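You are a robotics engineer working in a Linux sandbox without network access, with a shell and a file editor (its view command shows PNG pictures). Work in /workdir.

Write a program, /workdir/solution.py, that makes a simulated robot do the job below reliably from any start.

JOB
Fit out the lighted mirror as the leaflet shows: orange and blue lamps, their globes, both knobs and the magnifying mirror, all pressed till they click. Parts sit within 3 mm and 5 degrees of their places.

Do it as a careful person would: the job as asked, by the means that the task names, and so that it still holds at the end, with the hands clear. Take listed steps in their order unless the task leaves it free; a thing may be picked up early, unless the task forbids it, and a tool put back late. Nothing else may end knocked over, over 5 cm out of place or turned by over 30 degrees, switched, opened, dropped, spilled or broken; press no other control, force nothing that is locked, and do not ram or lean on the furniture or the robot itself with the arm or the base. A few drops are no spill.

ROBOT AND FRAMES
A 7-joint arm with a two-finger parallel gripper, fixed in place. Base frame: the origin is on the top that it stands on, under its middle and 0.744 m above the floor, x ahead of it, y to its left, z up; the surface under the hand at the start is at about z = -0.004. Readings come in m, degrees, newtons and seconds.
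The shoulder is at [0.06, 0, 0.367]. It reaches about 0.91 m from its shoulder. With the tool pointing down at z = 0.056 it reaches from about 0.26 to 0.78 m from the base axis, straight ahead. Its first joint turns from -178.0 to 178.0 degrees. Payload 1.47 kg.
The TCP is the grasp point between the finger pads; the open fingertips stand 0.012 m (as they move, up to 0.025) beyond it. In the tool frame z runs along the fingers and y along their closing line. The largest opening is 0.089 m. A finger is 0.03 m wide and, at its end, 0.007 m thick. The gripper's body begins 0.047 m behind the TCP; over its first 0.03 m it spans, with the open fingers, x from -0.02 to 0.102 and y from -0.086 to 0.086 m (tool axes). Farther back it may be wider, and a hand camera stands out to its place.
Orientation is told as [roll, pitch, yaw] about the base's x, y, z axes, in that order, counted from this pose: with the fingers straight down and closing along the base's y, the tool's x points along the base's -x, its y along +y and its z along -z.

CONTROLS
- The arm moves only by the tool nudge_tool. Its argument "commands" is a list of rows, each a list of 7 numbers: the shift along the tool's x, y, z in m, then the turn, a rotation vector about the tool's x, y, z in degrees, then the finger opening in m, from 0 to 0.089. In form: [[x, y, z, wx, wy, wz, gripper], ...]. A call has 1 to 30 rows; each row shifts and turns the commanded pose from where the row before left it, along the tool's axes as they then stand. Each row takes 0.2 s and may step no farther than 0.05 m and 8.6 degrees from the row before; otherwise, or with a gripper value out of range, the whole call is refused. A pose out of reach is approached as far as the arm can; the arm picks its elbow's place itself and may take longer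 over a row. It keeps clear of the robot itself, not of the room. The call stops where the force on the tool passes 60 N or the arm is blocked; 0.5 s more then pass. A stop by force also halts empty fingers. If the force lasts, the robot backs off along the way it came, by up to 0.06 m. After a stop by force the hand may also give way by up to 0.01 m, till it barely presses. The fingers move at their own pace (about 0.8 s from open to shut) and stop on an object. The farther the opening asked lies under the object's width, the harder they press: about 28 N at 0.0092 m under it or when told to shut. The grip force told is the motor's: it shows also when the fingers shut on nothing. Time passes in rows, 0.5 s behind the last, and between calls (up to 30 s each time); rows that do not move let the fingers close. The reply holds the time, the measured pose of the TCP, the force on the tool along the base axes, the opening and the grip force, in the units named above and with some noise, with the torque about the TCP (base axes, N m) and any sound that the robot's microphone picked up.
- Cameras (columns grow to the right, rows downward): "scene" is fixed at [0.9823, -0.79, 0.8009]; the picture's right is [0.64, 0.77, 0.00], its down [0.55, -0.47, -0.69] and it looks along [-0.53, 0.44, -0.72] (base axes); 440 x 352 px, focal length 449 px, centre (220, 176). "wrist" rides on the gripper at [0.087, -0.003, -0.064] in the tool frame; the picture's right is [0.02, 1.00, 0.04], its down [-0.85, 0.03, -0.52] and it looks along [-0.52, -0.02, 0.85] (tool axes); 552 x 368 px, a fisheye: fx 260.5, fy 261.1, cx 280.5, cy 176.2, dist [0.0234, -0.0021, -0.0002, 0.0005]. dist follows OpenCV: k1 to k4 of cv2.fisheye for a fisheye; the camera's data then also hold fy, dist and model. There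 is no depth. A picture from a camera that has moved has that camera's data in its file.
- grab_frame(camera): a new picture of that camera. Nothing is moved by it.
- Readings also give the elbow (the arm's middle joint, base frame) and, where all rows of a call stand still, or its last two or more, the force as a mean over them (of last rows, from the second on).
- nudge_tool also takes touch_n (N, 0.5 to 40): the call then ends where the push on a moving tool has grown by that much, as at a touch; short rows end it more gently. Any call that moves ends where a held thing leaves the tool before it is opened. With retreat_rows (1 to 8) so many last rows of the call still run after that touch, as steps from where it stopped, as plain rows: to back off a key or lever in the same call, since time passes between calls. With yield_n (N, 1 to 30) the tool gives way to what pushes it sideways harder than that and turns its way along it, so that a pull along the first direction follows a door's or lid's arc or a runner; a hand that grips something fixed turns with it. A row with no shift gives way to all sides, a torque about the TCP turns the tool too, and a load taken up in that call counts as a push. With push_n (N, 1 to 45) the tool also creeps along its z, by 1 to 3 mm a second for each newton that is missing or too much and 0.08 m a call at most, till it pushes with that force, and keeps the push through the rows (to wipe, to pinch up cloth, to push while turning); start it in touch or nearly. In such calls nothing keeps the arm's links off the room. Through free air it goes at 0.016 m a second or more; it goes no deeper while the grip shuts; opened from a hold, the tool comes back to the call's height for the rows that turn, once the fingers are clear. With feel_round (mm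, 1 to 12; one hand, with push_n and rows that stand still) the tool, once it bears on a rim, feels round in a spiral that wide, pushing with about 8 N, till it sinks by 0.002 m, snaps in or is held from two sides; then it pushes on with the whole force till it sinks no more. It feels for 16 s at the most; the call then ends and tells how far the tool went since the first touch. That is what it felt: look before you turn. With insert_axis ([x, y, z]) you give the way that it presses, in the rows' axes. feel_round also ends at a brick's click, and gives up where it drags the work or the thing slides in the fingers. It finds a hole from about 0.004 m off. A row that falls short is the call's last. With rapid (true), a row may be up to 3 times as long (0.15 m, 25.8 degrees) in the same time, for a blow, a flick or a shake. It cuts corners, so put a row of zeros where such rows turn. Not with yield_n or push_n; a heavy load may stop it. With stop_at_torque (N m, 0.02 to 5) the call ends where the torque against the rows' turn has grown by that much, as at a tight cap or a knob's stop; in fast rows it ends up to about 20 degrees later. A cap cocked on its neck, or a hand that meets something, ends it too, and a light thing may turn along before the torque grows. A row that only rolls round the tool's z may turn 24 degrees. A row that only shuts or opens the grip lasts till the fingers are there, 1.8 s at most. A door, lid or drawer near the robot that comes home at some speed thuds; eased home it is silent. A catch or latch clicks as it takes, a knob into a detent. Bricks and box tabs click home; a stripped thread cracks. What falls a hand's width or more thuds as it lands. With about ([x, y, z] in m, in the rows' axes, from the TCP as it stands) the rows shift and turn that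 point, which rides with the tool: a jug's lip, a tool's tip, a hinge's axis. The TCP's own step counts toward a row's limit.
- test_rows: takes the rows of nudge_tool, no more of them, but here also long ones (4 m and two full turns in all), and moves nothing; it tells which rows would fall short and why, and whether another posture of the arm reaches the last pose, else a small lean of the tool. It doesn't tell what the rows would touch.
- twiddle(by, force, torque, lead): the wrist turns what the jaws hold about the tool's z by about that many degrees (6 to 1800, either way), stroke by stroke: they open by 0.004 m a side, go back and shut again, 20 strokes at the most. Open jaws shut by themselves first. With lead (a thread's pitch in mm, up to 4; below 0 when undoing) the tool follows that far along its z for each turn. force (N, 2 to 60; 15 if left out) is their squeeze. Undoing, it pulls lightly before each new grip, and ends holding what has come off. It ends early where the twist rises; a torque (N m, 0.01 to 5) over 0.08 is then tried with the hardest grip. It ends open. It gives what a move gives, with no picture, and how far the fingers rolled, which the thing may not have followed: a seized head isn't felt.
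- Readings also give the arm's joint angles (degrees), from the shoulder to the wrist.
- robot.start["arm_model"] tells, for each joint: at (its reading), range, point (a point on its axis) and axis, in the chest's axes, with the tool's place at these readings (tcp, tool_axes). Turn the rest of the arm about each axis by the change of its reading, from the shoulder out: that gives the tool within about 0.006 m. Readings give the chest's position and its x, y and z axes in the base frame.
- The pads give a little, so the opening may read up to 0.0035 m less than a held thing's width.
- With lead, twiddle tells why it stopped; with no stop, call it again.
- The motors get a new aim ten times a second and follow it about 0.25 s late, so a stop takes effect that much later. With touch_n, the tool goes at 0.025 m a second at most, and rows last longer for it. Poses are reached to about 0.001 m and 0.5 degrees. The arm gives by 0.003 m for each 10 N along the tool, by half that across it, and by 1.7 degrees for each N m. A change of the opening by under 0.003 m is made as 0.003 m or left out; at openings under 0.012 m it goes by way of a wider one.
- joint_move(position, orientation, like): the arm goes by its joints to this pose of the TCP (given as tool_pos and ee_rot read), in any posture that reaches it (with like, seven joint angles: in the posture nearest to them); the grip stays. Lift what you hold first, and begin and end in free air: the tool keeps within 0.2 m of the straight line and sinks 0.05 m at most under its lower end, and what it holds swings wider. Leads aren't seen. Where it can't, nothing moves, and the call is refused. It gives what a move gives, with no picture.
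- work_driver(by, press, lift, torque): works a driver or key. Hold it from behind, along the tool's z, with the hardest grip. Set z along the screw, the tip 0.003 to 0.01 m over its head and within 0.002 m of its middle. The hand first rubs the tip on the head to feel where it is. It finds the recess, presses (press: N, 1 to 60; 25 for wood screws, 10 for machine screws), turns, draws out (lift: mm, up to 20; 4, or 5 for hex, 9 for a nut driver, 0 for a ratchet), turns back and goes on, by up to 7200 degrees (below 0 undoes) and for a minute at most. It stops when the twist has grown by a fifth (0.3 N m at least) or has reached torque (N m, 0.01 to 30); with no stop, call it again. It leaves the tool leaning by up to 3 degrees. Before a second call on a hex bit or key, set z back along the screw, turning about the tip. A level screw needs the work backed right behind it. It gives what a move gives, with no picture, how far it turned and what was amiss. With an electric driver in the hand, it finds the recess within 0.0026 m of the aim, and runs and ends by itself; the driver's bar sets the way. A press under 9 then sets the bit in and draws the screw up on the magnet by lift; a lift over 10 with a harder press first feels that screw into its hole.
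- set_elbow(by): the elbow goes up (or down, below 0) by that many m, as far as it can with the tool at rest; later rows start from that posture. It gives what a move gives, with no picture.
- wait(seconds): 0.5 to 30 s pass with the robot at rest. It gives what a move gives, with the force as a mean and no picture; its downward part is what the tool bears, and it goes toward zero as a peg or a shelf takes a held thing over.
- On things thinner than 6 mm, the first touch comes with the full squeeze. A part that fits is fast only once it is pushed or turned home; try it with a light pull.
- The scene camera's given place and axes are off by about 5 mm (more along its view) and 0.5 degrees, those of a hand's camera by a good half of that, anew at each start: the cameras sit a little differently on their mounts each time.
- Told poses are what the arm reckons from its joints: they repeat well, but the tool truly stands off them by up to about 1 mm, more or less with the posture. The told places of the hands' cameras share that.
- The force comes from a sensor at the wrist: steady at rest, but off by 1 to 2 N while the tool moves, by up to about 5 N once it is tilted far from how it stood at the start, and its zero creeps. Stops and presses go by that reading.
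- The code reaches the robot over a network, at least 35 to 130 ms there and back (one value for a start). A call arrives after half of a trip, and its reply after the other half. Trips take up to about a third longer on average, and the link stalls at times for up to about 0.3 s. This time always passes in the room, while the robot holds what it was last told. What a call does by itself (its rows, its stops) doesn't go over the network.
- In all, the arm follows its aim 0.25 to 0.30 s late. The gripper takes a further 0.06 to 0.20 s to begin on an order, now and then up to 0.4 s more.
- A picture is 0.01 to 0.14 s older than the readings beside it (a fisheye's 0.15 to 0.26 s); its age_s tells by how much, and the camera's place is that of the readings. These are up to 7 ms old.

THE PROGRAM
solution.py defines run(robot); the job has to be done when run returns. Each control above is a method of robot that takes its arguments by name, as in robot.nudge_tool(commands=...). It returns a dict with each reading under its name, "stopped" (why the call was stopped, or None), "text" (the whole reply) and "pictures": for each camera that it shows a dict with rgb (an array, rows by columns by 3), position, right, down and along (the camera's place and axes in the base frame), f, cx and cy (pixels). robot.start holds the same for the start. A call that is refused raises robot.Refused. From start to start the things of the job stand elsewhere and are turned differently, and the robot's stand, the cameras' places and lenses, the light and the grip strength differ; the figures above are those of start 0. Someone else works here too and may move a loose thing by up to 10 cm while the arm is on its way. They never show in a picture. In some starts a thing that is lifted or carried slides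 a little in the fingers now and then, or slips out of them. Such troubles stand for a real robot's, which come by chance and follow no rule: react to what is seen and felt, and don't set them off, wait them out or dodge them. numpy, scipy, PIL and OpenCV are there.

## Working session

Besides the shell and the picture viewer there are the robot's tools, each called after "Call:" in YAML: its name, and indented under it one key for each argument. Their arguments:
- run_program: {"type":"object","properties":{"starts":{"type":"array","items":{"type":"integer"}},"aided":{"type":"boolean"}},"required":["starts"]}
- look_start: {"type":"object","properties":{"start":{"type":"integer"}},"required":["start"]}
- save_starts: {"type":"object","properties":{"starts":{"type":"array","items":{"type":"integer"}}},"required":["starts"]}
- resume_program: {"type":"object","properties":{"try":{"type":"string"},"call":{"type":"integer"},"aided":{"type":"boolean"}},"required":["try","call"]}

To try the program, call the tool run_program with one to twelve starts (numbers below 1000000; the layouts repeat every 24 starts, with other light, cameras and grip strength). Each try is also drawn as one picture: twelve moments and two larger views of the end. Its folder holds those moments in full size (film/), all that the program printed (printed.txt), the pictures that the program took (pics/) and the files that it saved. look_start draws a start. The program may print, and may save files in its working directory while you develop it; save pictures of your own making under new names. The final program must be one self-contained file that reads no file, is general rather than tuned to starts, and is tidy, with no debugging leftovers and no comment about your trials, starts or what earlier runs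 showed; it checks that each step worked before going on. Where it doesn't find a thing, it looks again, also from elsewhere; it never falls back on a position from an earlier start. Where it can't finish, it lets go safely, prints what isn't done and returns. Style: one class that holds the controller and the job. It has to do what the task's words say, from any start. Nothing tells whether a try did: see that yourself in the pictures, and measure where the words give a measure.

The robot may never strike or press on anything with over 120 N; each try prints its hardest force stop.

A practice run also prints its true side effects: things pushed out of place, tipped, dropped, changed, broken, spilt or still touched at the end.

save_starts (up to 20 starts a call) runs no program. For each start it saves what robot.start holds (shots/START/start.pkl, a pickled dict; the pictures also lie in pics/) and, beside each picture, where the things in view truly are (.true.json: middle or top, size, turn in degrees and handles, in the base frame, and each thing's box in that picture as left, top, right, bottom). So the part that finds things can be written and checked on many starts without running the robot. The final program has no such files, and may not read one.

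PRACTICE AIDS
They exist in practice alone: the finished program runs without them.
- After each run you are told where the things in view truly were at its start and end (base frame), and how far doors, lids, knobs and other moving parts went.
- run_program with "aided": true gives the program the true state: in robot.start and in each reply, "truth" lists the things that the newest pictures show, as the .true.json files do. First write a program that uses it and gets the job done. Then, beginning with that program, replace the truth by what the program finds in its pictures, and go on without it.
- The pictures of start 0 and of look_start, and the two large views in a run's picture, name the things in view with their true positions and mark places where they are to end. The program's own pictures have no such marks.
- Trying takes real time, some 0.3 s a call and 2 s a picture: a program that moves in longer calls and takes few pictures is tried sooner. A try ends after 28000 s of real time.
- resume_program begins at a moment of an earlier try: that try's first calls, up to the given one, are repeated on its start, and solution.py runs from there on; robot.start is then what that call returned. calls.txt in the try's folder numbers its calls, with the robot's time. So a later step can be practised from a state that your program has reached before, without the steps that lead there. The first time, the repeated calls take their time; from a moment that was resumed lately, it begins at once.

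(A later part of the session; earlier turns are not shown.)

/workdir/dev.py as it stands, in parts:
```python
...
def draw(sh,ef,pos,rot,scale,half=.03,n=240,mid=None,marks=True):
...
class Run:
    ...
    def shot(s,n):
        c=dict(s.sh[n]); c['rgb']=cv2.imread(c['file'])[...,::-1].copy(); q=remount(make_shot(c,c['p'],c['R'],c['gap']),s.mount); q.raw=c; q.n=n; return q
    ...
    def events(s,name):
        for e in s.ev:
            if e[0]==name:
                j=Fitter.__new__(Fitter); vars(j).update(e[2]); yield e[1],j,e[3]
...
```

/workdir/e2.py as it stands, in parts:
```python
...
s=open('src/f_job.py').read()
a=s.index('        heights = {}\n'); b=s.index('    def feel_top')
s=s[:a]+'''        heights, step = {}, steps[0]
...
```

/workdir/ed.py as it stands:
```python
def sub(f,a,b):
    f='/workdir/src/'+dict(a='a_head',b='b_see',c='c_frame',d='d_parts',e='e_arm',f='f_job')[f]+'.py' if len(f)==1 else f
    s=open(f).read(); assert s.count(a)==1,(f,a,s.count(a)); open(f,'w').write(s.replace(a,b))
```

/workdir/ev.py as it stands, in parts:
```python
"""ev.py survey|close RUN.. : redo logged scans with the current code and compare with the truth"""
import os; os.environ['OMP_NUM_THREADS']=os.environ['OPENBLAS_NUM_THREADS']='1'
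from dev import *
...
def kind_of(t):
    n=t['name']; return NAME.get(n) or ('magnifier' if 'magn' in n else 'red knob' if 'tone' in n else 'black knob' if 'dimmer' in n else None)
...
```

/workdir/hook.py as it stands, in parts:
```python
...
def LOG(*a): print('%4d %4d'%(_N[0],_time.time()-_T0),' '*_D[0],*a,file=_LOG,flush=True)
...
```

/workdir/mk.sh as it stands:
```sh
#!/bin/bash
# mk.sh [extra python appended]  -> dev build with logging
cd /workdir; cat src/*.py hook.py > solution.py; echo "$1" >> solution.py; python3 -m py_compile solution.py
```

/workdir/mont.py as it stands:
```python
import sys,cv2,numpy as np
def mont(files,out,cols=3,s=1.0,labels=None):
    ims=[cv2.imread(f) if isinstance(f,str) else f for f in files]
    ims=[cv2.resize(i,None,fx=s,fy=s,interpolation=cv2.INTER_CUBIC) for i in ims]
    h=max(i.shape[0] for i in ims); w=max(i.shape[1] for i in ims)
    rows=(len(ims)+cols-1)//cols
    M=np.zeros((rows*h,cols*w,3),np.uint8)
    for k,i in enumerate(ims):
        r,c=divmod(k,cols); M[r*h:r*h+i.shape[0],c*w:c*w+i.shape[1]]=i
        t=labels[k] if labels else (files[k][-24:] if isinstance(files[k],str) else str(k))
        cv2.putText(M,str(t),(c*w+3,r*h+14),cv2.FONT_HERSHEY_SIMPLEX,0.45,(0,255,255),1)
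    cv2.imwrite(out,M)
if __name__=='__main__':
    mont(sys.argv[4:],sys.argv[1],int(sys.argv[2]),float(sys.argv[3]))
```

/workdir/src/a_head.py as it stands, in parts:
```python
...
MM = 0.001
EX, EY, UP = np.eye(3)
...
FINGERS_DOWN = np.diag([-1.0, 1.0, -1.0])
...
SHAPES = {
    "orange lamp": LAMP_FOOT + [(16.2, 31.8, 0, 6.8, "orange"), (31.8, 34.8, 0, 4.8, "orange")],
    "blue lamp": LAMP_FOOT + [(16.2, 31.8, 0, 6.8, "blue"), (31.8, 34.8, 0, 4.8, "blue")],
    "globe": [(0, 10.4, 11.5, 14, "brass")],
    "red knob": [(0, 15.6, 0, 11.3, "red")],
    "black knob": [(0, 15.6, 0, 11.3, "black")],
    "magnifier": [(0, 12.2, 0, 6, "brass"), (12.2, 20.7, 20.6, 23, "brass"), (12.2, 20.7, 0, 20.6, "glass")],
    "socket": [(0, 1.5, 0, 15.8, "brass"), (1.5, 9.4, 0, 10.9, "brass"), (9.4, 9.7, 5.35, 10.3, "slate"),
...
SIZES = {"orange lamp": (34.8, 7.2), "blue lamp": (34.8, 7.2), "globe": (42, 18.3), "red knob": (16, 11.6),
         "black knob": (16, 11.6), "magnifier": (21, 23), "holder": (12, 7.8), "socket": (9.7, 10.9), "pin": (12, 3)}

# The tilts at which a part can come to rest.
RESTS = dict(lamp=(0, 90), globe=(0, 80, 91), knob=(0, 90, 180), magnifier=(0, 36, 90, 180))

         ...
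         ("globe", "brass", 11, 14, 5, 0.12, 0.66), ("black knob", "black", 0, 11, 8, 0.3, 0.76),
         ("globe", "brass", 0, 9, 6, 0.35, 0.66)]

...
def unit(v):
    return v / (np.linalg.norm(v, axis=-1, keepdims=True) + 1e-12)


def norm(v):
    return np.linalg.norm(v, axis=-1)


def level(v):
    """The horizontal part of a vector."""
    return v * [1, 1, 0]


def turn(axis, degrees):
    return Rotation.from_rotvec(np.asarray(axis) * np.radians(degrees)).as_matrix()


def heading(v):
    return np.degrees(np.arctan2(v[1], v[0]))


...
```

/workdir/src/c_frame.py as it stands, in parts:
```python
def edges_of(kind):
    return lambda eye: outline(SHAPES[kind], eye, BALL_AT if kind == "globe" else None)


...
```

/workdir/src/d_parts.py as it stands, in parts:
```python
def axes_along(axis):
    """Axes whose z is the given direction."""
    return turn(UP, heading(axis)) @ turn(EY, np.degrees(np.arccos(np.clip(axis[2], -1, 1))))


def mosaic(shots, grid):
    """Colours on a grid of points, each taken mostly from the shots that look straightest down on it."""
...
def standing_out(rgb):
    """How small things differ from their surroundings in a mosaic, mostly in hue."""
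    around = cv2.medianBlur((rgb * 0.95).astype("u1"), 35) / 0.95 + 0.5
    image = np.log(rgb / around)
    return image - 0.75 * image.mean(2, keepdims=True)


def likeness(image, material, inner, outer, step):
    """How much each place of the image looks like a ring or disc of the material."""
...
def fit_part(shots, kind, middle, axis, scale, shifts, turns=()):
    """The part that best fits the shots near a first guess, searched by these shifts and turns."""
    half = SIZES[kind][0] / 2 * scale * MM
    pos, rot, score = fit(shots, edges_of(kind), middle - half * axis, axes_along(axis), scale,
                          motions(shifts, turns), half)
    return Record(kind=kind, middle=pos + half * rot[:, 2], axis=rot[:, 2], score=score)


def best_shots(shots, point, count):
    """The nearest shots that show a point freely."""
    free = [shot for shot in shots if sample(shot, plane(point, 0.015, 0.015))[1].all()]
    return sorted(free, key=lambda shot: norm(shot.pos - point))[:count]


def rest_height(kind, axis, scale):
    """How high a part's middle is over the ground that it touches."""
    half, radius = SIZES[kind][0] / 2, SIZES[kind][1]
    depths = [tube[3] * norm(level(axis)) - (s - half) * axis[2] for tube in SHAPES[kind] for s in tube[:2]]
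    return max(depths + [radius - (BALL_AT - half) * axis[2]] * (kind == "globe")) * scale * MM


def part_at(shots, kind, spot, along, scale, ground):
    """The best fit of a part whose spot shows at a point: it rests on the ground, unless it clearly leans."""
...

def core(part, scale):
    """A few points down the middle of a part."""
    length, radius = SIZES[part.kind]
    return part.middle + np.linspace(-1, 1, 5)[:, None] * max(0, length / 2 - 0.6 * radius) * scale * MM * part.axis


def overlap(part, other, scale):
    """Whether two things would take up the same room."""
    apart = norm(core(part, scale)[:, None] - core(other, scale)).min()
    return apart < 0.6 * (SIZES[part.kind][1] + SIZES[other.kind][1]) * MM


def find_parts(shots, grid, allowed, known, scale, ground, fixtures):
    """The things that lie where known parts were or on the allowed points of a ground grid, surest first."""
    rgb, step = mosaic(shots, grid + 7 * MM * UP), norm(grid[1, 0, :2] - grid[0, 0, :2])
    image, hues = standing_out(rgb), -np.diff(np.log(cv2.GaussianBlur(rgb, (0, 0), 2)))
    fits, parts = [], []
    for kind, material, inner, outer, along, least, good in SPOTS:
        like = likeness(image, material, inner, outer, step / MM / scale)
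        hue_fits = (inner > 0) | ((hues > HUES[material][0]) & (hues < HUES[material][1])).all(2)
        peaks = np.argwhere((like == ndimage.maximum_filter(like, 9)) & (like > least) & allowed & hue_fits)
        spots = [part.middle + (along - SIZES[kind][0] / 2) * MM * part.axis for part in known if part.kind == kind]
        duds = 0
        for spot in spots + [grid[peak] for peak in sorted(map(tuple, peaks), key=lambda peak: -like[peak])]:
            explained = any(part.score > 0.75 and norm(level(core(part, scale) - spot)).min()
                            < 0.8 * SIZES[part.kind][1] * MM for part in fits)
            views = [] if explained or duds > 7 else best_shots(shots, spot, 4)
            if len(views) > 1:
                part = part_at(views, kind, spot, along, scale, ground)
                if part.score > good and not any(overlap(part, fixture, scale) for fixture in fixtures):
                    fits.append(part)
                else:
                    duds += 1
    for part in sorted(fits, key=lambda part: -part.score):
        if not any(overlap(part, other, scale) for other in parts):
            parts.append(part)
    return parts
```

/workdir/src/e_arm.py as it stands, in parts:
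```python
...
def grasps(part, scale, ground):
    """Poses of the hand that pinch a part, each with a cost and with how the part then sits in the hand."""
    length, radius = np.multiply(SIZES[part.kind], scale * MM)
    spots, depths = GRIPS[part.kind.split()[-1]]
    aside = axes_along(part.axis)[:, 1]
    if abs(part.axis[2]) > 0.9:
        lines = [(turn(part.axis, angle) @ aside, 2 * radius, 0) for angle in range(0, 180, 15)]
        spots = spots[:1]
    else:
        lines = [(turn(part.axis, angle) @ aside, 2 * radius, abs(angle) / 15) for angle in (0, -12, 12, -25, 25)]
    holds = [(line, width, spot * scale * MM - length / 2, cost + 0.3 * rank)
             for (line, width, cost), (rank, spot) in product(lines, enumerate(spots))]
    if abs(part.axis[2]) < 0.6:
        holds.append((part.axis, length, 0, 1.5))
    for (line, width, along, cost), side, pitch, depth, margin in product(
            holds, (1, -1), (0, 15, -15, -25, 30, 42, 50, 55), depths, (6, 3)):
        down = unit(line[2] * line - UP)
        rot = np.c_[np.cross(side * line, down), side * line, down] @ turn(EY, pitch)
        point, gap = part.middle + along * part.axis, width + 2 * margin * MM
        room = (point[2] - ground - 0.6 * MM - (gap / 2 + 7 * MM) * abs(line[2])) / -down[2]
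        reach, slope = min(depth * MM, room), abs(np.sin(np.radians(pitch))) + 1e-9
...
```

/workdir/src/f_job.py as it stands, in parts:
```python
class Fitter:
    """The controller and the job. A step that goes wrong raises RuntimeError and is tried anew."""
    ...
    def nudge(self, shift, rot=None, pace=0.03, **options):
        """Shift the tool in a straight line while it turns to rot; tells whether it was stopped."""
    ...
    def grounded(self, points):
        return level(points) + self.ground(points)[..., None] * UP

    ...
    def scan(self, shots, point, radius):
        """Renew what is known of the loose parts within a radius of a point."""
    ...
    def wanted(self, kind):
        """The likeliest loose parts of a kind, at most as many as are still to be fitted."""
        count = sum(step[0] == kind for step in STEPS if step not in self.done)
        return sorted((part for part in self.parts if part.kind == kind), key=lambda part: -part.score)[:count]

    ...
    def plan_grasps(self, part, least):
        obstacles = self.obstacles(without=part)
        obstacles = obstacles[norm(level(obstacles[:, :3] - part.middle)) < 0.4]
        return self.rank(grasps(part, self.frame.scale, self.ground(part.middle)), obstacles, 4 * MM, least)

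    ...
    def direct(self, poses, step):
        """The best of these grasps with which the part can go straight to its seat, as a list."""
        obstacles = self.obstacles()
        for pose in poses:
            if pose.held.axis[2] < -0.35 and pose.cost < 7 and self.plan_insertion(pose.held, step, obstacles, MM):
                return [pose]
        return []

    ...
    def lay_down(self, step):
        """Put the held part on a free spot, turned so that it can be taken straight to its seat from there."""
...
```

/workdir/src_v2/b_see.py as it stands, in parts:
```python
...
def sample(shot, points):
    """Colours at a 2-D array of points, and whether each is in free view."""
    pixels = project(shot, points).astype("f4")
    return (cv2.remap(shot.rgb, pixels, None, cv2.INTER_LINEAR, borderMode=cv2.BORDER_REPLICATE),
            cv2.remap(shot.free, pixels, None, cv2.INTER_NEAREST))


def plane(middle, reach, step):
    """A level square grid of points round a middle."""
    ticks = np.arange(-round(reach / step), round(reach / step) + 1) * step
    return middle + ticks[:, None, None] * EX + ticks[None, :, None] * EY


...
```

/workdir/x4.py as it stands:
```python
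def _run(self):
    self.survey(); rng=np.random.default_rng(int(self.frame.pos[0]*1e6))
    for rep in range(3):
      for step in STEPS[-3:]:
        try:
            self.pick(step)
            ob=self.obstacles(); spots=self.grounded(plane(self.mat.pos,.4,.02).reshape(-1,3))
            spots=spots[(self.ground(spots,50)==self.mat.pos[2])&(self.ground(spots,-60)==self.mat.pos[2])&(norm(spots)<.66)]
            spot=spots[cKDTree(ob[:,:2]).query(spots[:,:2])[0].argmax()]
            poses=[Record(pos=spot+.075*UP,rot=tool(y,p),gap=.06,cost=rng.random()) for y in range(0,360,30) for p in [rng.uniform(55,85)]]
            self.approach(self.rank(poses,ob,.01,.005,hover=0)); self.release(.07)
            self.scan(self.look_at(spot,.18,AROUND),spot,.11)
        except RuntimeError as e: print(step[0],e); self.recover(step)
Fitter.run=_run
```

```bash
cd /workdir; cat > t34.py <<'EOF'
from dev import *
from ev import kind_of
ims=[]
for n in ('030_start5','030_start8','030_start10','030_start14'):
    r=Run(n); kind=None
    for i,e in enumerate(r.ev):
        if e[0]=='pick': kind=e[3][0][0]
        if e[0]=='scan' and kind and (i+1==len(r.ev) or r.ev[i+1][0]=='pick') and e[3][2]<.15:
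            S=[r.shot(k) for k in e[3][0]]; T=[t for s in S for t in s.raw['truth'] if kind_of(t)==kind]
            nxt=[p for p in (r.ev[i+1][2]['parts'] if i+1<len(r.ev) else []) if p.kind==kind and norm(p.middle-e[3][1])<.12]
            c=np.array(T[-1]['centre']) if T else nxt[0].middle if nxt else e[3][1]
            print(len(ims),n[-2:],e[1],kind,(c*1e3).round(),T[-1]['tilt'] if T else '?','|',*['%s %d s%.2f'%(((p.middle-c)*1e3).round(),np.degrees(np.arccos(p.axis[2])),p.score) for p in nxt])
            V=best_shots(S,c,3) or S; im=draw(V[0],edges_of('globe'),c,np.eye(3),1,.03,140,c,False); cv2.putText(im,str(len(ims)),(2,12),0,.45,(0,255,255)); ims.append(im)
ims+=[ims[0]*0]*(-len(ims)%9)
cv2.imwrite('v/a.png',np.vstack([np.hstack(ims[i:i+9]) for i in range(0,len(ims),9)]))
EOF
python3 t34.py | sed -E 's/ +/ /g'
```

```text
0 t5 240 red knob [ 406. -139. 15.] ? | [0. 0. 0.] 89 s0.94
1 t5 276 black knob [ 452. -174. 3.] ? |
2 t5 311 magnifier [ 452. -154. 3.] ? |
3 t5 349 red knob [407. -91. 15.] ? | [0. 0. 0.] 89 s0.93
4 t5 404 black knob [ 428. -201. 11.] ? | [0. 0. 0.] 0 s0.80
5 t5 665 red knob [ 381. -132. 15.] ? | [0. 0. 0.] 89 s0.94
6 t5 751 black knob [ 397. -156. 15.] ? | [0. 0. 0.] 89 s0.80
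7 t5 788 magnifier [ 452. -154. 3.] ? |
8 t8 245 red knob [ 335. -122. 15.] ? | [0. 0. 0.] 0 s0.94
9 t8 282 black knob [ 351. -147. 15.] ? | [0. 0. 0.] 0 s0.78
10 t8 316 magnifier [ 526. -155. 6.] ? |
11 t8 360 red knob [ 493. -159. 15.] ? | [0. 0. 0.] 0 s0.86
12 t8 398 black knob [ 327. -159. 15.] ? | [0. 0. 0.] 0 s0.93
13 t8 659 red knob [ 336. -135. 18.] ? | [0. 0. 0.] 89 s0.93
14 t8 714 black knob [ 315. -179. 15.] ? | [0. 0. 0.] 0 s0.93
15 10 243 red knob [ 381. -101. 18.] ? | [0. 0. 0.] 89 s0.94
16 10 282 black knob [ 344. -129. 15.] ? | [0. 0. 0.] 0 s0.92
17 10 321 magnifier [ 472. -478. 19.] ? | [0. 0. 0.] 36 s0.91
18 10 361 red knob [354. -70. 15.] ? | [0. 0. 0.] 0 s0.94
19 10 399 black knob [ 363. -122. 18.] ? | [0. 0. 0.] 89 s0.91
20 10 409 magnifier [ 472. -478. 19.] ? | [0. 0. 0.] 36 s0.94
21 10 448 red knob [404. -77. 18.] ? | [0. 0. 0.] 89 s0.94
22 10 485 black knob [ 322. -163. 15.] ? | [0. 0. 0.] 0 s0.92
23 10 495 magnifier [ 472. -478. 19.] ? |
24 14 249 red knob [ 396. -182. 12.] ? | [0. 0. 0.] 0 s0.94
25 14 289 black knob [ 398. -108. 12.] ? | [0. 0. 0.] 0 s0.93
26 14 300 magnifier [ 458. -154. 14.] ? | [0. 0. 0.] 0 s0.93
27 14 347 red knob [ 403. -183. 15.] ? | [0. 0. 0.] 89 s0.94
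28 14 388 black knob [ 395. -126. 4.] ? |
29 14 444 magnifier [ 455. -186. 4.] ? |
30 14 485 red knob [ 391. -153. 12.] ? | [0. 0. 0.] 0 s0.94
31 14 521 black knob [ 440. -142. 15.] ? | [0. 0. 0.] 89 s0.81
32 14 655 magnifier [ 435. -186. 4.] ? |
```

View /workdir/v/a.png

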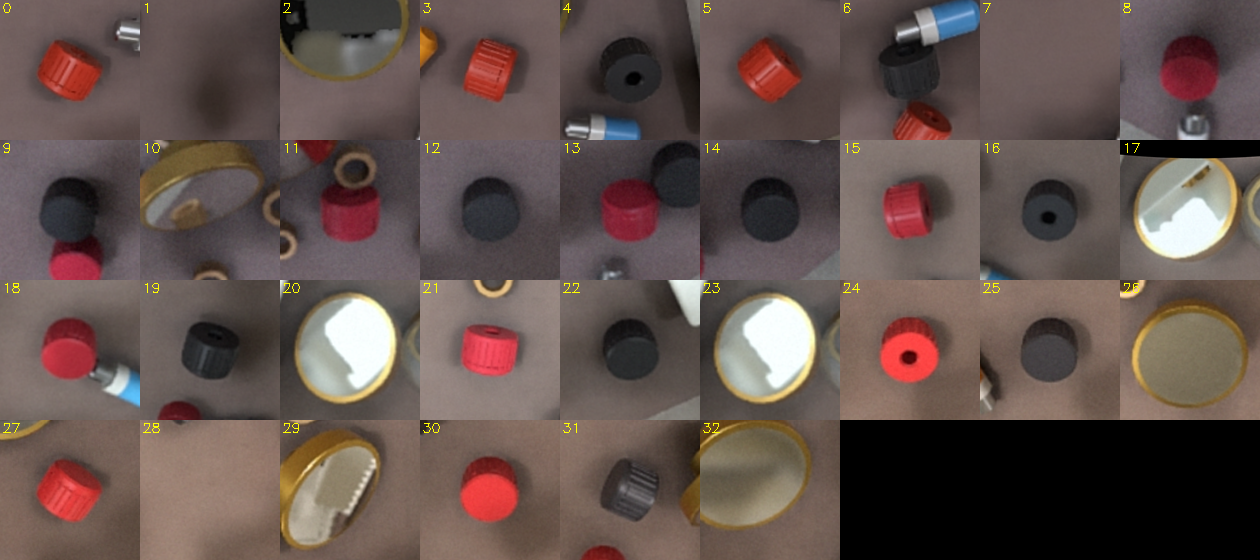

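```bash
cd /workdir && cat > t35.py <<'EOF'
from dev import *
ims=[]
for n,k0 in (('030_start5',311),('030_start8',316),('030_start10',321),('030_start14',444),('030_start14',655),('030_start5',788)):
    r=Run(n); k,j,a=[e for e in r.events('scan') if e[0]==k0][0]
    S=[r.shot(i) for i in a[0]]; point=a[1]; grid=j.grounded(plane(point,.14,1.5*MM))
    rgb=mosaic(S,grid+7*MM*UP); image=standing_out(rgb); ims.append((rgb*.9).astype('u1')[...,::-1])
    for io in ((19,23),(16,23),(17,21)):
        like=likeness(image,'brass',*io,1.5/j.frame.scale); like[norm(level(grid-point))>.07]=-1; p=np.unravel_index(like.argmax(),like.shape)
        V=best_shots(S,grid[p],4); q=part_at(V,'magnifier',grid[p],16,j.frame.scale,j.ground) if V else None
        print(n,k,io,'%.2f'%like[p],(grid[p]*1e3).round(),len(V),q and ((q.middle*1e3).round(),q.axis,round(q.score,2)))
cv2.imwrite('v/a.png',np.hstack(ims))
EOF
python3 t35.py | sed -E 's/ +/ /g; s/array|np.float64//g'
```

```text
030_start5 311 (19, 23) 0.36 [ 479. -168. 3.] 3 (([ 480., -168., 14.]), ([0., 0., 1.]), (0.96))
030_start5 311 (16, 23) 0.31 [ 481. -168. 3.] 3 (([ 480., -168., 14.]), ([0., 0., 1.]), (0.96))
030_start5 311 (17, 21) 0.31 [ 481. -169. 3.] 2 (([ 480., -168., 14.]), ([0., 0., 1.]), (0.95))
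030_start8 316 (19, 23) 0.23 [ 514. -202. 6.] 2 (([ 516., -210., 19.]), ([-0.59, 0. , 0.81]), (0.31))
030_start8 316 (16, 23) 0.24 [ 526. -164. 6.] 3 (([ 524., -164., 17.]), ([0., 0., 1.]), (0.31))
030_start8 316 (17, 21) 0.24 [ 525. -164. 6.] 3 (([ 524., -164., 17.]), ([0., 0., 1.]), (0.31))
030_start10 321 (19, 23) 0.30 [ 475. -476. 7.] 2 (([ 472., -478., 19.]), ([0.34, 0.48, 0.81]), (0.91))
030_start10 321 (16, 23) 0.24 [ 487. -512. 7.] 3 (([ 490., -510., 17.]), ([0., 0., 1.]), (0.31))
030_start10 321 (17, 21) 0.25 [ 476. -476. 7.] 2 (([ 472., -478., 19.]), ([0.34, 0.48, 0.81]), (0.91))
030_start14 444 (19, 23) 0.29 [ 460. -181. 4.] 3 (([ 465., -173., 16.]), ([-0.21, -0.55, 0.81]), (0.64))
030_start14 444 (16, 23) 0.34 [ 460. -180. 4.] 3 (([ 465., -173., 16.]), ([-0.21, -0.55, 0.81]), (0.64))
030_start14 444 (17, 21) 0.30 [ 461. -180. 4.] 3 (([ 465., -173., 16.]), ([-0.21, -0.55, 0.81]), (0.64))
030_start14 655 (19, 23) 0.39 [ 443. -174. 4.] 3 (([ 447., -168., 19.]), ([-0.03, -0.35, 0.94]), (0.87))
030_start14 655 (16, 23) 0.35 [ 444. -174. 4.] 3 (([ 447., -168., 19.]), ([-0.03, -0.35, 0.94]), (0.87))
030_start14 655 (17, 21) 0.33 [ 432. -169. 4.] 3 (([ 447., -168., 19.]), ([-0.03, -0.35, 0.94]), (0.87))
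030_start5 788 (19, 23) 0.22 [ 397. -189. 3.] 3 (([ 394., -176., 27.]), ([ 0.47, -0.88, 0. ]), (0.45))
030_start5 788 (16, 23) 0.28 [ 394. -187. 3.] 3 (([ 394., -176., 27.]), ([ 0.27, -0.96, 0. ]), (0.44))
030_start5 788 (17, 21) 0.25 [ 395. -187. 3.] 3 (([ 398., -187., 27.]), ([-0.24, 0.97, 0. ]), (0.43))
```

View /workdir/v/a.png

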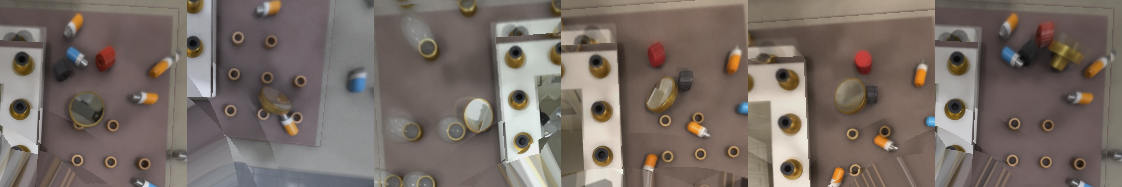

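```bash
cd /workdir && cat > e7.py <<'EOF'
from ed import sub
sub('a','''# The tilts at which a part can come to rest.
RESTS = dict(lamp=(0, 90), globe=(0, 80, 91), knob=(0, 90, 180), magnifier=(0, 36, 90, 180))''','''# The tilts at which a part tends to come to rest.
RESTS = dict(lamp=(0, 90), globe=(0, 80, 91), knob=(0, 90), magnifier=(0, 36, 60, 90, 180))''')
sub('a','''(12.2, 20.7, 20.6, 23, "brass"), (12.2, 20.7, 0, 20.6, "glass")],''','''(12.2, 20.7, 0, 23, "brass"), (20.7, 20.8, 0, 20.6, "glass")],''')
sub('a','''("globe", "brass", 0, 9, 6, 0.35, 0.66)]''','''("globe", "brass", 0, 9, 6, 0.35, 0.66), ("magnifier", "brass", 0, 18, 15, 0.3, 0.7)]''')
sub('d','''def core(part, scale):''','''def bore_side(shots, knob, scale):
    """1 if the knob's dark bore is at the foot of its axis, -1 if it is at the other end."""
    vote = 0
    for shot in shots:
        facing = unit(shot.pos - knob.middle) @ knob.axis
        end = plane(np.sign(facing) * SIZES[knob.kind][0] / 2 * UP, 5, 5) * scale * MM
        light = sample(shot, knob.middle + end @ axes_along(knob.axis).T)[0].sum(2)
        vote += facing ** 3 * (light[1, 1] / np.median(light) - 0.85)
    return 1 if vote > 0 else -1


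def core(part, scale):''')
sub('d','''                if part.score > good and not any(overlap(part, fixture, scale) for fixture in fixtures):
                    fits.append(part)
''','''                if "knob" in kind:
                    part.axis = part.axis * bore_side(views, part, scale)
                fixed = kind != "magnifier" and any(overlap(part, fixture, scale) for fixture in fixtures)
                if part.score > good and not fixed:
                    fits.append(part)
''')
s=open('src/e_arm.py').read()
a=s.index('    aside = axes_along(part.axis)[:, 1]'); b=s.index('    if abs(part.axis[2]) < 0.6')
s=s[:a]+'''    lines = [turn(part.axis, angle) @ axes_along(part.axis)[:, 1] for angle in np.arange(14) * 180 / 14]
    holds = [(line, 2 * radius, spot * scale * MM - length / 2, 4 * abs(line[2]) + 0.3 * rank)
             for line, (rank, spot) in product(lines, enumerate(spots[:1] if abs(part.axis[2]) > 0.9 else spots))
             if abs(line[2]) < 0.45]
'''+s[b:]
open('src/e_arm.py','w').write(s)
EOF
python3 e7.py; cat > t36.py <<'EOF'
import os; os.environ['OMP_NUM_THREADS']=os.environ['OPENBLAS_NUM_THREADS']='1'
from dev import *
from multiprocessing import Pool
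def work(n):
    cv2.setNumThreads(1); r=Run(n); kind=None; out=[]; sc={k:(j,a) for k,j,a in r.events('scan')}
    for i,e in enumerate(r.ev):
        if e[0]=='pick': kind=e[3][0][0]
        if e[0]=='scan' and kind and (i+1==len(r.ev) or r.ev[i+1][0]=='pick') and e[3][2]<.15:
            j,a=sc[e[1]]; S=[r.shot(k) for k in a[0]]; t=time.time(); F=[p for p in j.scan(S,a[1],a[2]) if p.kind==kind]; t=time.time()-t
            if not F: out.append(('%s %d %s none'%(n[-2:],e[1],kind),None)); continue
            p=F[0]; V=best_shots(S,p.middle,3); s=max(V,key=lambda s:abs(unit(s.pos-p.middle)@p.axis)); k=j.frame.scale
            foot=p.middle-p.axis*SIZES[kind][0]/2*k*MM
            im=draw(s,edges_of(kind) if 'mag' in kind else lambda e:np.array([[0,0,-6.],[0,0,-9.]]),foot,axes_along(p.axis),k,.03,140,p.middle)
            cv2.putText(im,'%d %.2f %ds'%(np.degrees(np.arccos(p.axis[2])),p.score,t),(2,12),0,.45,(0,255,255)); out.append(('',im))
    return out
O=sum(Pool(2).map(work,('030_start5','030_start8','030_start10','030_start14')),[])
print([o[0] for o in O if o[0]]); ims=[o[1] for o in O if not o[0]]; ims+=[ims[0]*0]*(-len(ims)%8)
cv2.imwrite('v/a.png',np.vstack([np.hstack(ims[i:i+8]) for i in range(0,len(ims),8)]))
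EOF
python3 t36.py
```

```text
['t5 276 black knob none', 't8 316 magnifier none', '14 388 black knob none', '14 444 magnifier none']
```

View /workdir/v/a.png

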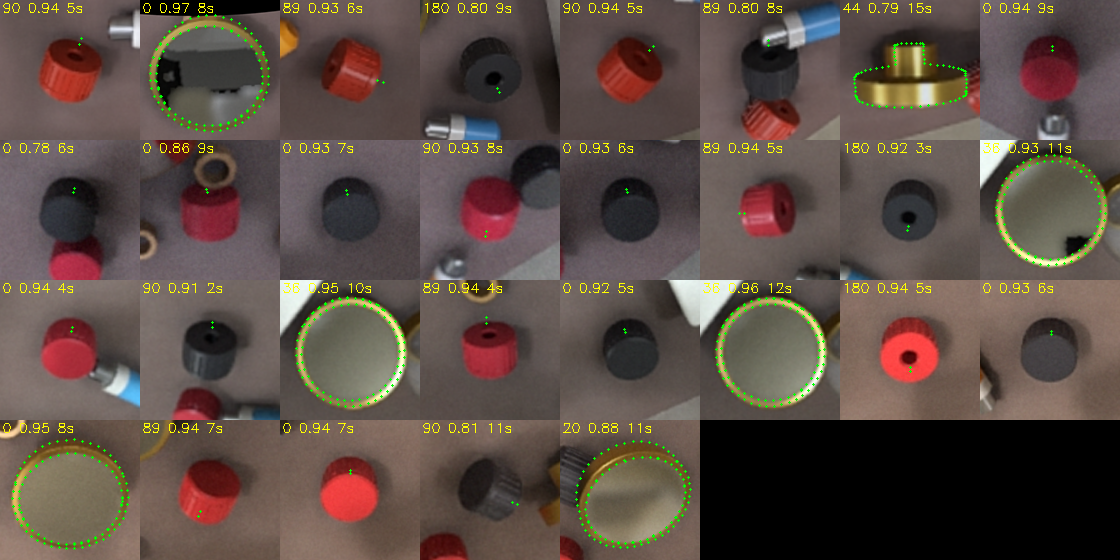

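```bash
cd /workdir && cat > t37.py <<'EOF'
import dev
from dev import *
for n in ('030_start5','030_start8','030_start10','030_start14'):
    r=Run(n); kind=None
    for i,e in enumerate(r.ev[:-1]):
        if e[0]=='pick': kind=e[3][0][0]
        if e[0]=='scan' and kind and 'knob' in kind and r.ev[i+1][0]=='pick' and e[3][2]<.15:
            for knob in [p for p in r.ev[i+1][2]['parts'] if p.kind==kind and norm(p.middle-e[3][1])<.12][:1]:
                o=[]
                for shot in best_shots([r.shot(k) for k in e[3][0]],knob.middle,4):
                    facing = unit(shot.pos - knob.middle) @ knob.axis
                    end = plane(np.sign(facing) * 8 * UP, 5, 5) * e[2]['frame'].scale * MM
                    light = sample(shot, knob.middle + end @ axes_along(knob.axis).T)[0].sum(2); o.append('%.2f:%.2f'%(facing,light[1,1]/np.median(light)))
                print(kind[:3],*o,end=' | ')
rows=[]
for n,k0,c in (('030_start8',316,(526,-166)),('030_start14',444,(462,-178))):
    r=Run(n); k,j,a=[e for e in r.events('scan') if e[0]==k0][0]; S=[r.shot(i) for i in a[0]]; c=j.grounded(np.r_[c,0]*MM); sc=j.frame.scale; best=[]
    for tilt in (36,55,75):
      for yaw in range(0,360,45):
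        ax=turn(UP,yaw)@turn(EY,tilt)@UP; best.append(fit_part(S,'magnifier',c+.018*UP,ax,sc,np.diag([6,6,5]),20*axes_along(ax).T[:2]))
    p=max(best,key=lambda p:p.score); print('\n',(p.middle-c)*1e3,p.axis,p.score,rest_height('magnifier',p.axis,sc),sorted(round(b.score,2) for b in best)[-6:])
    rows+=[draw(s,edges_of(p.kind),p.middle-p.axis*.0105*sc,axes_along(p.axis),sc,.033,200,p.middle) for s in S]
cv2.imwrite('v/a.png',np.hstack(rows))
EOF
python3 t37.py | sed 's/np.float64//g'
```

```text
red 0.31:0.99 0.64:0.60 0.36:0.84 | red 0.02:1.19 0.40:1.23 -0.13:1.00 | bla 0.84:0.24 0.74:0.29 0.65:0.25 | red 0.31:0.89 0.64:0.83 0.24:0.97 | bla -0.54:0.79 -0.60:0.58 -0.73:0.50 | red 0.78:0.96 0.65:1.01 0.63:0.99 | bla 0.81:1.00 0.68:0.98 0.65:0.96 | red 0.83:0.99 0.70:1.00 0.66:1.02 | bla 0.86:1.01 0.73:1.00 0.68:1.00 | red -0.57:1.00 -0.67:1.00 -0.72:0.98 | bla 0.83:1.00 0.70:1.02 0.66:1.00 | red 0.33:0.76 0.03:1.00 0.54:0.92 | bla 0.87:0.23 0.72:0.23 0.70:0.25 | red 0.77:1.00 0.64:1.00 0.62:1.00 | bla 0.54:0.73 0.60:1.09 0.73:0.46 | red -0.37:0.71 -0.60:0.41 -0.54:0.45 | bla 0.81:0.96 0.69:1.01 0.63:0.99 | red 0.88:0.32 0.71:0.30 0.70:0.26 | bla 0.86:1.01 0.71:1.00 0.68:1.02 | red 0.30:1.00 0.65:1.05 0.33:1.01 | red 0.85:1.00 0.69:1.00 0.68:1.00 | bla -0.25:0.97 -0.11:1.00 -0.57:0.96 | 
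 [15.43 -6.11 15.15] [-0.62  0.36  0.7 ] 0.7123003305803512 0.015852481149298138 [(0.49), (0.49), (0.7), (0.7), (0.7), (0.71)]

 [ 4.9   4.83 15.77] [-0.23 -0.67  0.71] 0.7985958388115189 0.01533632285321165 [(0.8), (0.8), (0.8), (0.8), (0.8), (0.8)]
```

View /workdir/v/a.png

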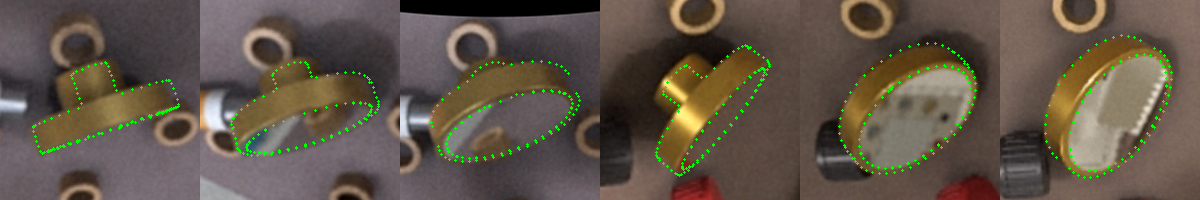

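```bash
cd /workdir && cat > t38.py <<'EOF'
from dev import *
C=[]
for n,k0,c,ax in (('030_start8',316,(541.4,-172),(-.62,.36,.7)),('030_start14',444,(467,-173),(-.23,-.67,.71))):
    r=Run(n); k,j,a=[e for e in r.events('scan') if e[0]==k0][0]; C.append(([r.shot(i) for i in a[0]],j.grounded(np.r_[c,0]*MM)+.0155*UP,unit(np.array(ax)),j.frame.scale))
for rs,h0,h1 in product((8.5,9.2,9.9),(0,1),(11.4,12.2,13)):
    SHAPES['magnifier']=[(h0,h1,0,rs,'brass'),(h1,20.7,0,23,'brass'),(20.7,20.8,0,20.6,'glass')]
    P=[fit_part(S,'magnifier',c,ax,sc,np.diag([1.5,1.5,1.5]),4*axes_along(ax).T[:2]) for S,c,ax,sc in C]
    print(rs,h0,h1,*['s%.2f t%d z%.1f/%.1f'%(p.score,np.degrees(np.arccos(p.axis[2])),(p.middle[2]-c[1][2])*1e3+15.5,rest_height('magnifier',p.axis,c[3])*1e3) for p,c in zip(P,C)])
EOF
python3 t38.py
```

```text
8.5 0 11.4 s0.75 t44 z14.9/16.1 s0.82 t44 z15.8/15.8
8.5 0 12.2 s0.76 t44 z14.9/15.4 s0.82 t44 z15.8/15.2
8.5 0 13 s0.75 t44 z14.9/14.8 s0.81 t44 z15.9/14.6
8.5 1 11.4 s0.74 t44 z14.9/16.1 s0.81 t44 z15.8/15.8
8.5 1 12.2 s0.74 t44 z14.9/15.4 s0.81 t44 z15.8/15.2
8.5 1 13 s0.74 t44 z14.7/14.8 s0.81 t44 z15.8/14.6
9.2 0 11.4 s0.75 t44 z14.9/16.0 s0.82 t44 z15.8/15.8
9.2 0 12.2 s0.76 t44 z14.8/15.4 s0.82 t44 z15.8/15.2
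9.2 0 13 s0.76 t44 z14.8/14.8 s0.82 t44 z15.9/14.6
9.2 1 11.4 s0.75 t44 z14.9/16.1 s0.82 t44 z15.8/15.8
9.2 1 12.2 s0.75 t44 z14.9/15.4 s0.82 t44 z15.8/15.2
9.2 1 13 s0.75 t44 z14.7/14.8 s0.82 t44 z15.9/14.6
9.9 0 11.4 s0.76 t44 z14.8/16.0 s0.82 t44 z15.8/15.8
9.9 0 12.2 s0.76 t44 z14.8/15.4 s0.82 t44 z15.8/15.2
9.9 0 13 s0.76 t44 z14.7/14.9 s0.82 t44 z15.8/14.7
9.9 1 11.4 s0.76 t44 z14.8/16.1 s0.81 t44 z15.8/15.8
9.9 1 12.2 s0.76 t44 z14.8/15.4 s0.82 t44 z15.8/15.2
9.9 1 13 s0.76 t44 z14.7/14.8 s0.82 t44 z15.9/14.6
```

```bash
cd /workdir && cat > e8.py <<'EOF'
from ed import sub
sub('a','(0, 12.2, 0, 6, "brass")','(0, 12.2, 0, 9.5, "brass")')
sub('a','magnifier=(0, 36, 60, 90, 180))','magnifier=(0, 44, 90, 180))')
sub('a','16, 0.22, 0.7)','16, 0.22, 0.68)')
sub('a','15, 0.3, 0.7)','15, 0.3, 0.68)')
sub('d','vote += facing ** 3 * (light[1, 1] / np.median(light) - 0.85)','vote += facing ** 3 * (0.12 * abs(facing) - abs(light[1, 1] / np.median(light) - 1))')
sub('f','''        length, radius = np.multiply(SIZES[kind], self.frame.scale * MM)
        spots = self.grounded(plane(self.mat.pos''','''        spots = self.grounded(plane(self.mat.pos''')
sub('f','''        rests += [(turn(UP, yaw) @ EX, 0) for yaw in range(0, 360, 30)] + [(FINGERS_DOWN @ self.held.axis, 7 * MM)]
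''','''        rests += [(turn(UP, yaw) @ turn(EY, tilt) @ UP, drop) for (tilt, drop), yaw in product(
            ((44 if kind == "magnifier" else 90, 0), (95, 7 * MM), (115, 0)), range(0, 360, 30))]
        rests.append((FINGERS_DOWN @ self.held.axis, 7 * MM))
''')
sub('f','''            height = abs(axis[2]) * length / 2 + norm(level(axis)) * radius
            part = Record(kind=kind, middle=spot + height * UP, axis=axis)
''','''            part = Record(kind=kind, middle=spot + rest_height(kind, axis, self.frame.scale) * UP, axis=axis)
''')
EOF
python3 e8.py; python3 t36.py; cat > t39.py <<'EOF'
from dev import *
r=Run('029_start4')
P=lambda p:'yaw%d pitch%d roll%d cost%.1f room%.1f'%(heading(p.rot[:,1])-90,np.degrees(np.arcsin(p.rot[2,0])),np.degrees(np.arcsin(p.rot[2,1])),p.cost,p.room*1e3)
for k,j,a in r.events('pick'):
    kind=a[0][0]
    if kind in('red knob','magnifier'):
      for tilt in (180,90,44):
        part=j.wanted(kind)[0]; part.axis=turn(EY,tilt)@UP; part.middle=j.grounded(part.middle)+rest_height(kind,part.axis,j.frame.scale)*UP
        t=time.time(); poses=j.plan_grasps(part,MM); d=j.direct(poses,a[0]); print(kind,tilt,len(poses),P((d+poses)[0]),bool(d),'%.0fs'%(time.time()-t))
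        if not d:
            j.held=poses[0].held
            def ap(c): print('  ',[(P(p),int(np.degrees(np.arccos((p.rot@j.held.axis)[2])))) for p in c[:2]],'%.0fs'%(time.time()-t)); raise RuntimeError
            j.approach=ap
            with suppress(RuntimeError): j.lay_down(a[0])
            j.held=None
EOF
python3 t39.py
```

```text
['t5 276 black knob none', 't8 316 magnifier none', '14 388 black knob none']
red knob 180 432 yaw-154 pitch54 roll0 cost5.7 room4.4 False 1s
   [('yaw30 pitch-29 roll0 cost1.5 room5.3', 95), ('yaw-240 pitch-29 roll0 cost0.3 room5.3', 95)] 58s
red knob 90 206 yaw-180 pitch0 roll0 cost0.4 room8.4 False 1s
   [('yaw-180 pitch0 roll0 cost0.4 room8.2', 89), ('yaw-150 pitch0 roll0 cost0.3 room8.2', 89)] 125s
red knob 44 394 yaw-180 pitch-14 roll0 cost0.4 room12.2 True 1s
magnifier 180 318 yaw38 pitch54 roll0 cost6.9 room4.2 False 1s
   [('yaw1 pitch-28 roll-14 cost2.8 room10.4', 95), ('yaw0 pitch-29 roll0 cost0.6 room6.2', 95)] 12s
magnifier 90 143 yaw-180 pitch-24 roll12 cost2.3 room3.2 True 0s
magnifier 44 123 yaw-189 pitch0 roll8 cost1.2 room5.0 True 0s
```

```bash
cd /workdir && cat > e9.py <<'EOF'
from ed import sub
sub('e','''(margin < 6)
                         + 6 * max(0, held.axis[2]))''','''(margin < 6))''')
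sub('f','''        direct = self.direct(poses, step)
''','''        direct = self.direct(poses, step)
        poses.sort(key=lambda pose: pose.cost + 6 * pose.held.axis[2])
''')
EOF
python3 e9.py; sed -i 's/d=j.direct(poses,a\[0\]);/d=j.direct(poses,a[0]); poses.sort(key=lambda pose: pose.cost + 6 * pose.held.axis[2]);/; s/(180,90,44)/(90,)/' t39.py; python3 t39.py
```

```text
red knob 90 206 yaw0 pitch49 roll0 cost2.1 room8.3 False 1s
   [('yaw0 pitch0 roll0 cost1.3 room20.0', 39), ('yaw0 pitch49 roll0 cost1.2 room8.1', 89)] 21s
magnifier 90 143 yaw-180 pitch-24 roll12 cost2.3 room3.2 True 0s
```

```bash
cd /workdir && cat > x5.py <<'EOF'
_sw=Fitter.swing; _R=np.random.default_rng(); _PLAN={*_R.choice(8,2,False),*(8+_R.choice(8,2,False)),*(16+_R.choice(3,2,False))}
def _swing(self,j):
    n=len(self.done)
    if self.held and n in _PLAN:
        _PLAN.discard(n); _sw(self,self.joints+(j-self.joints)*_R.random()); LOG('INJECT drop',self.pos*1e3); print('drop',n,self.held.kind,_N[0])
        self.robot.nudge_tool(commands=[[0]*6+[self.gap+.012]]); self.nudge(np.zeros(3))
    return _sw(self,j)
Fitter.swing=_swing
EOF
./mk.sh "$(cat x5.py)"
```

```text
(no output)
```

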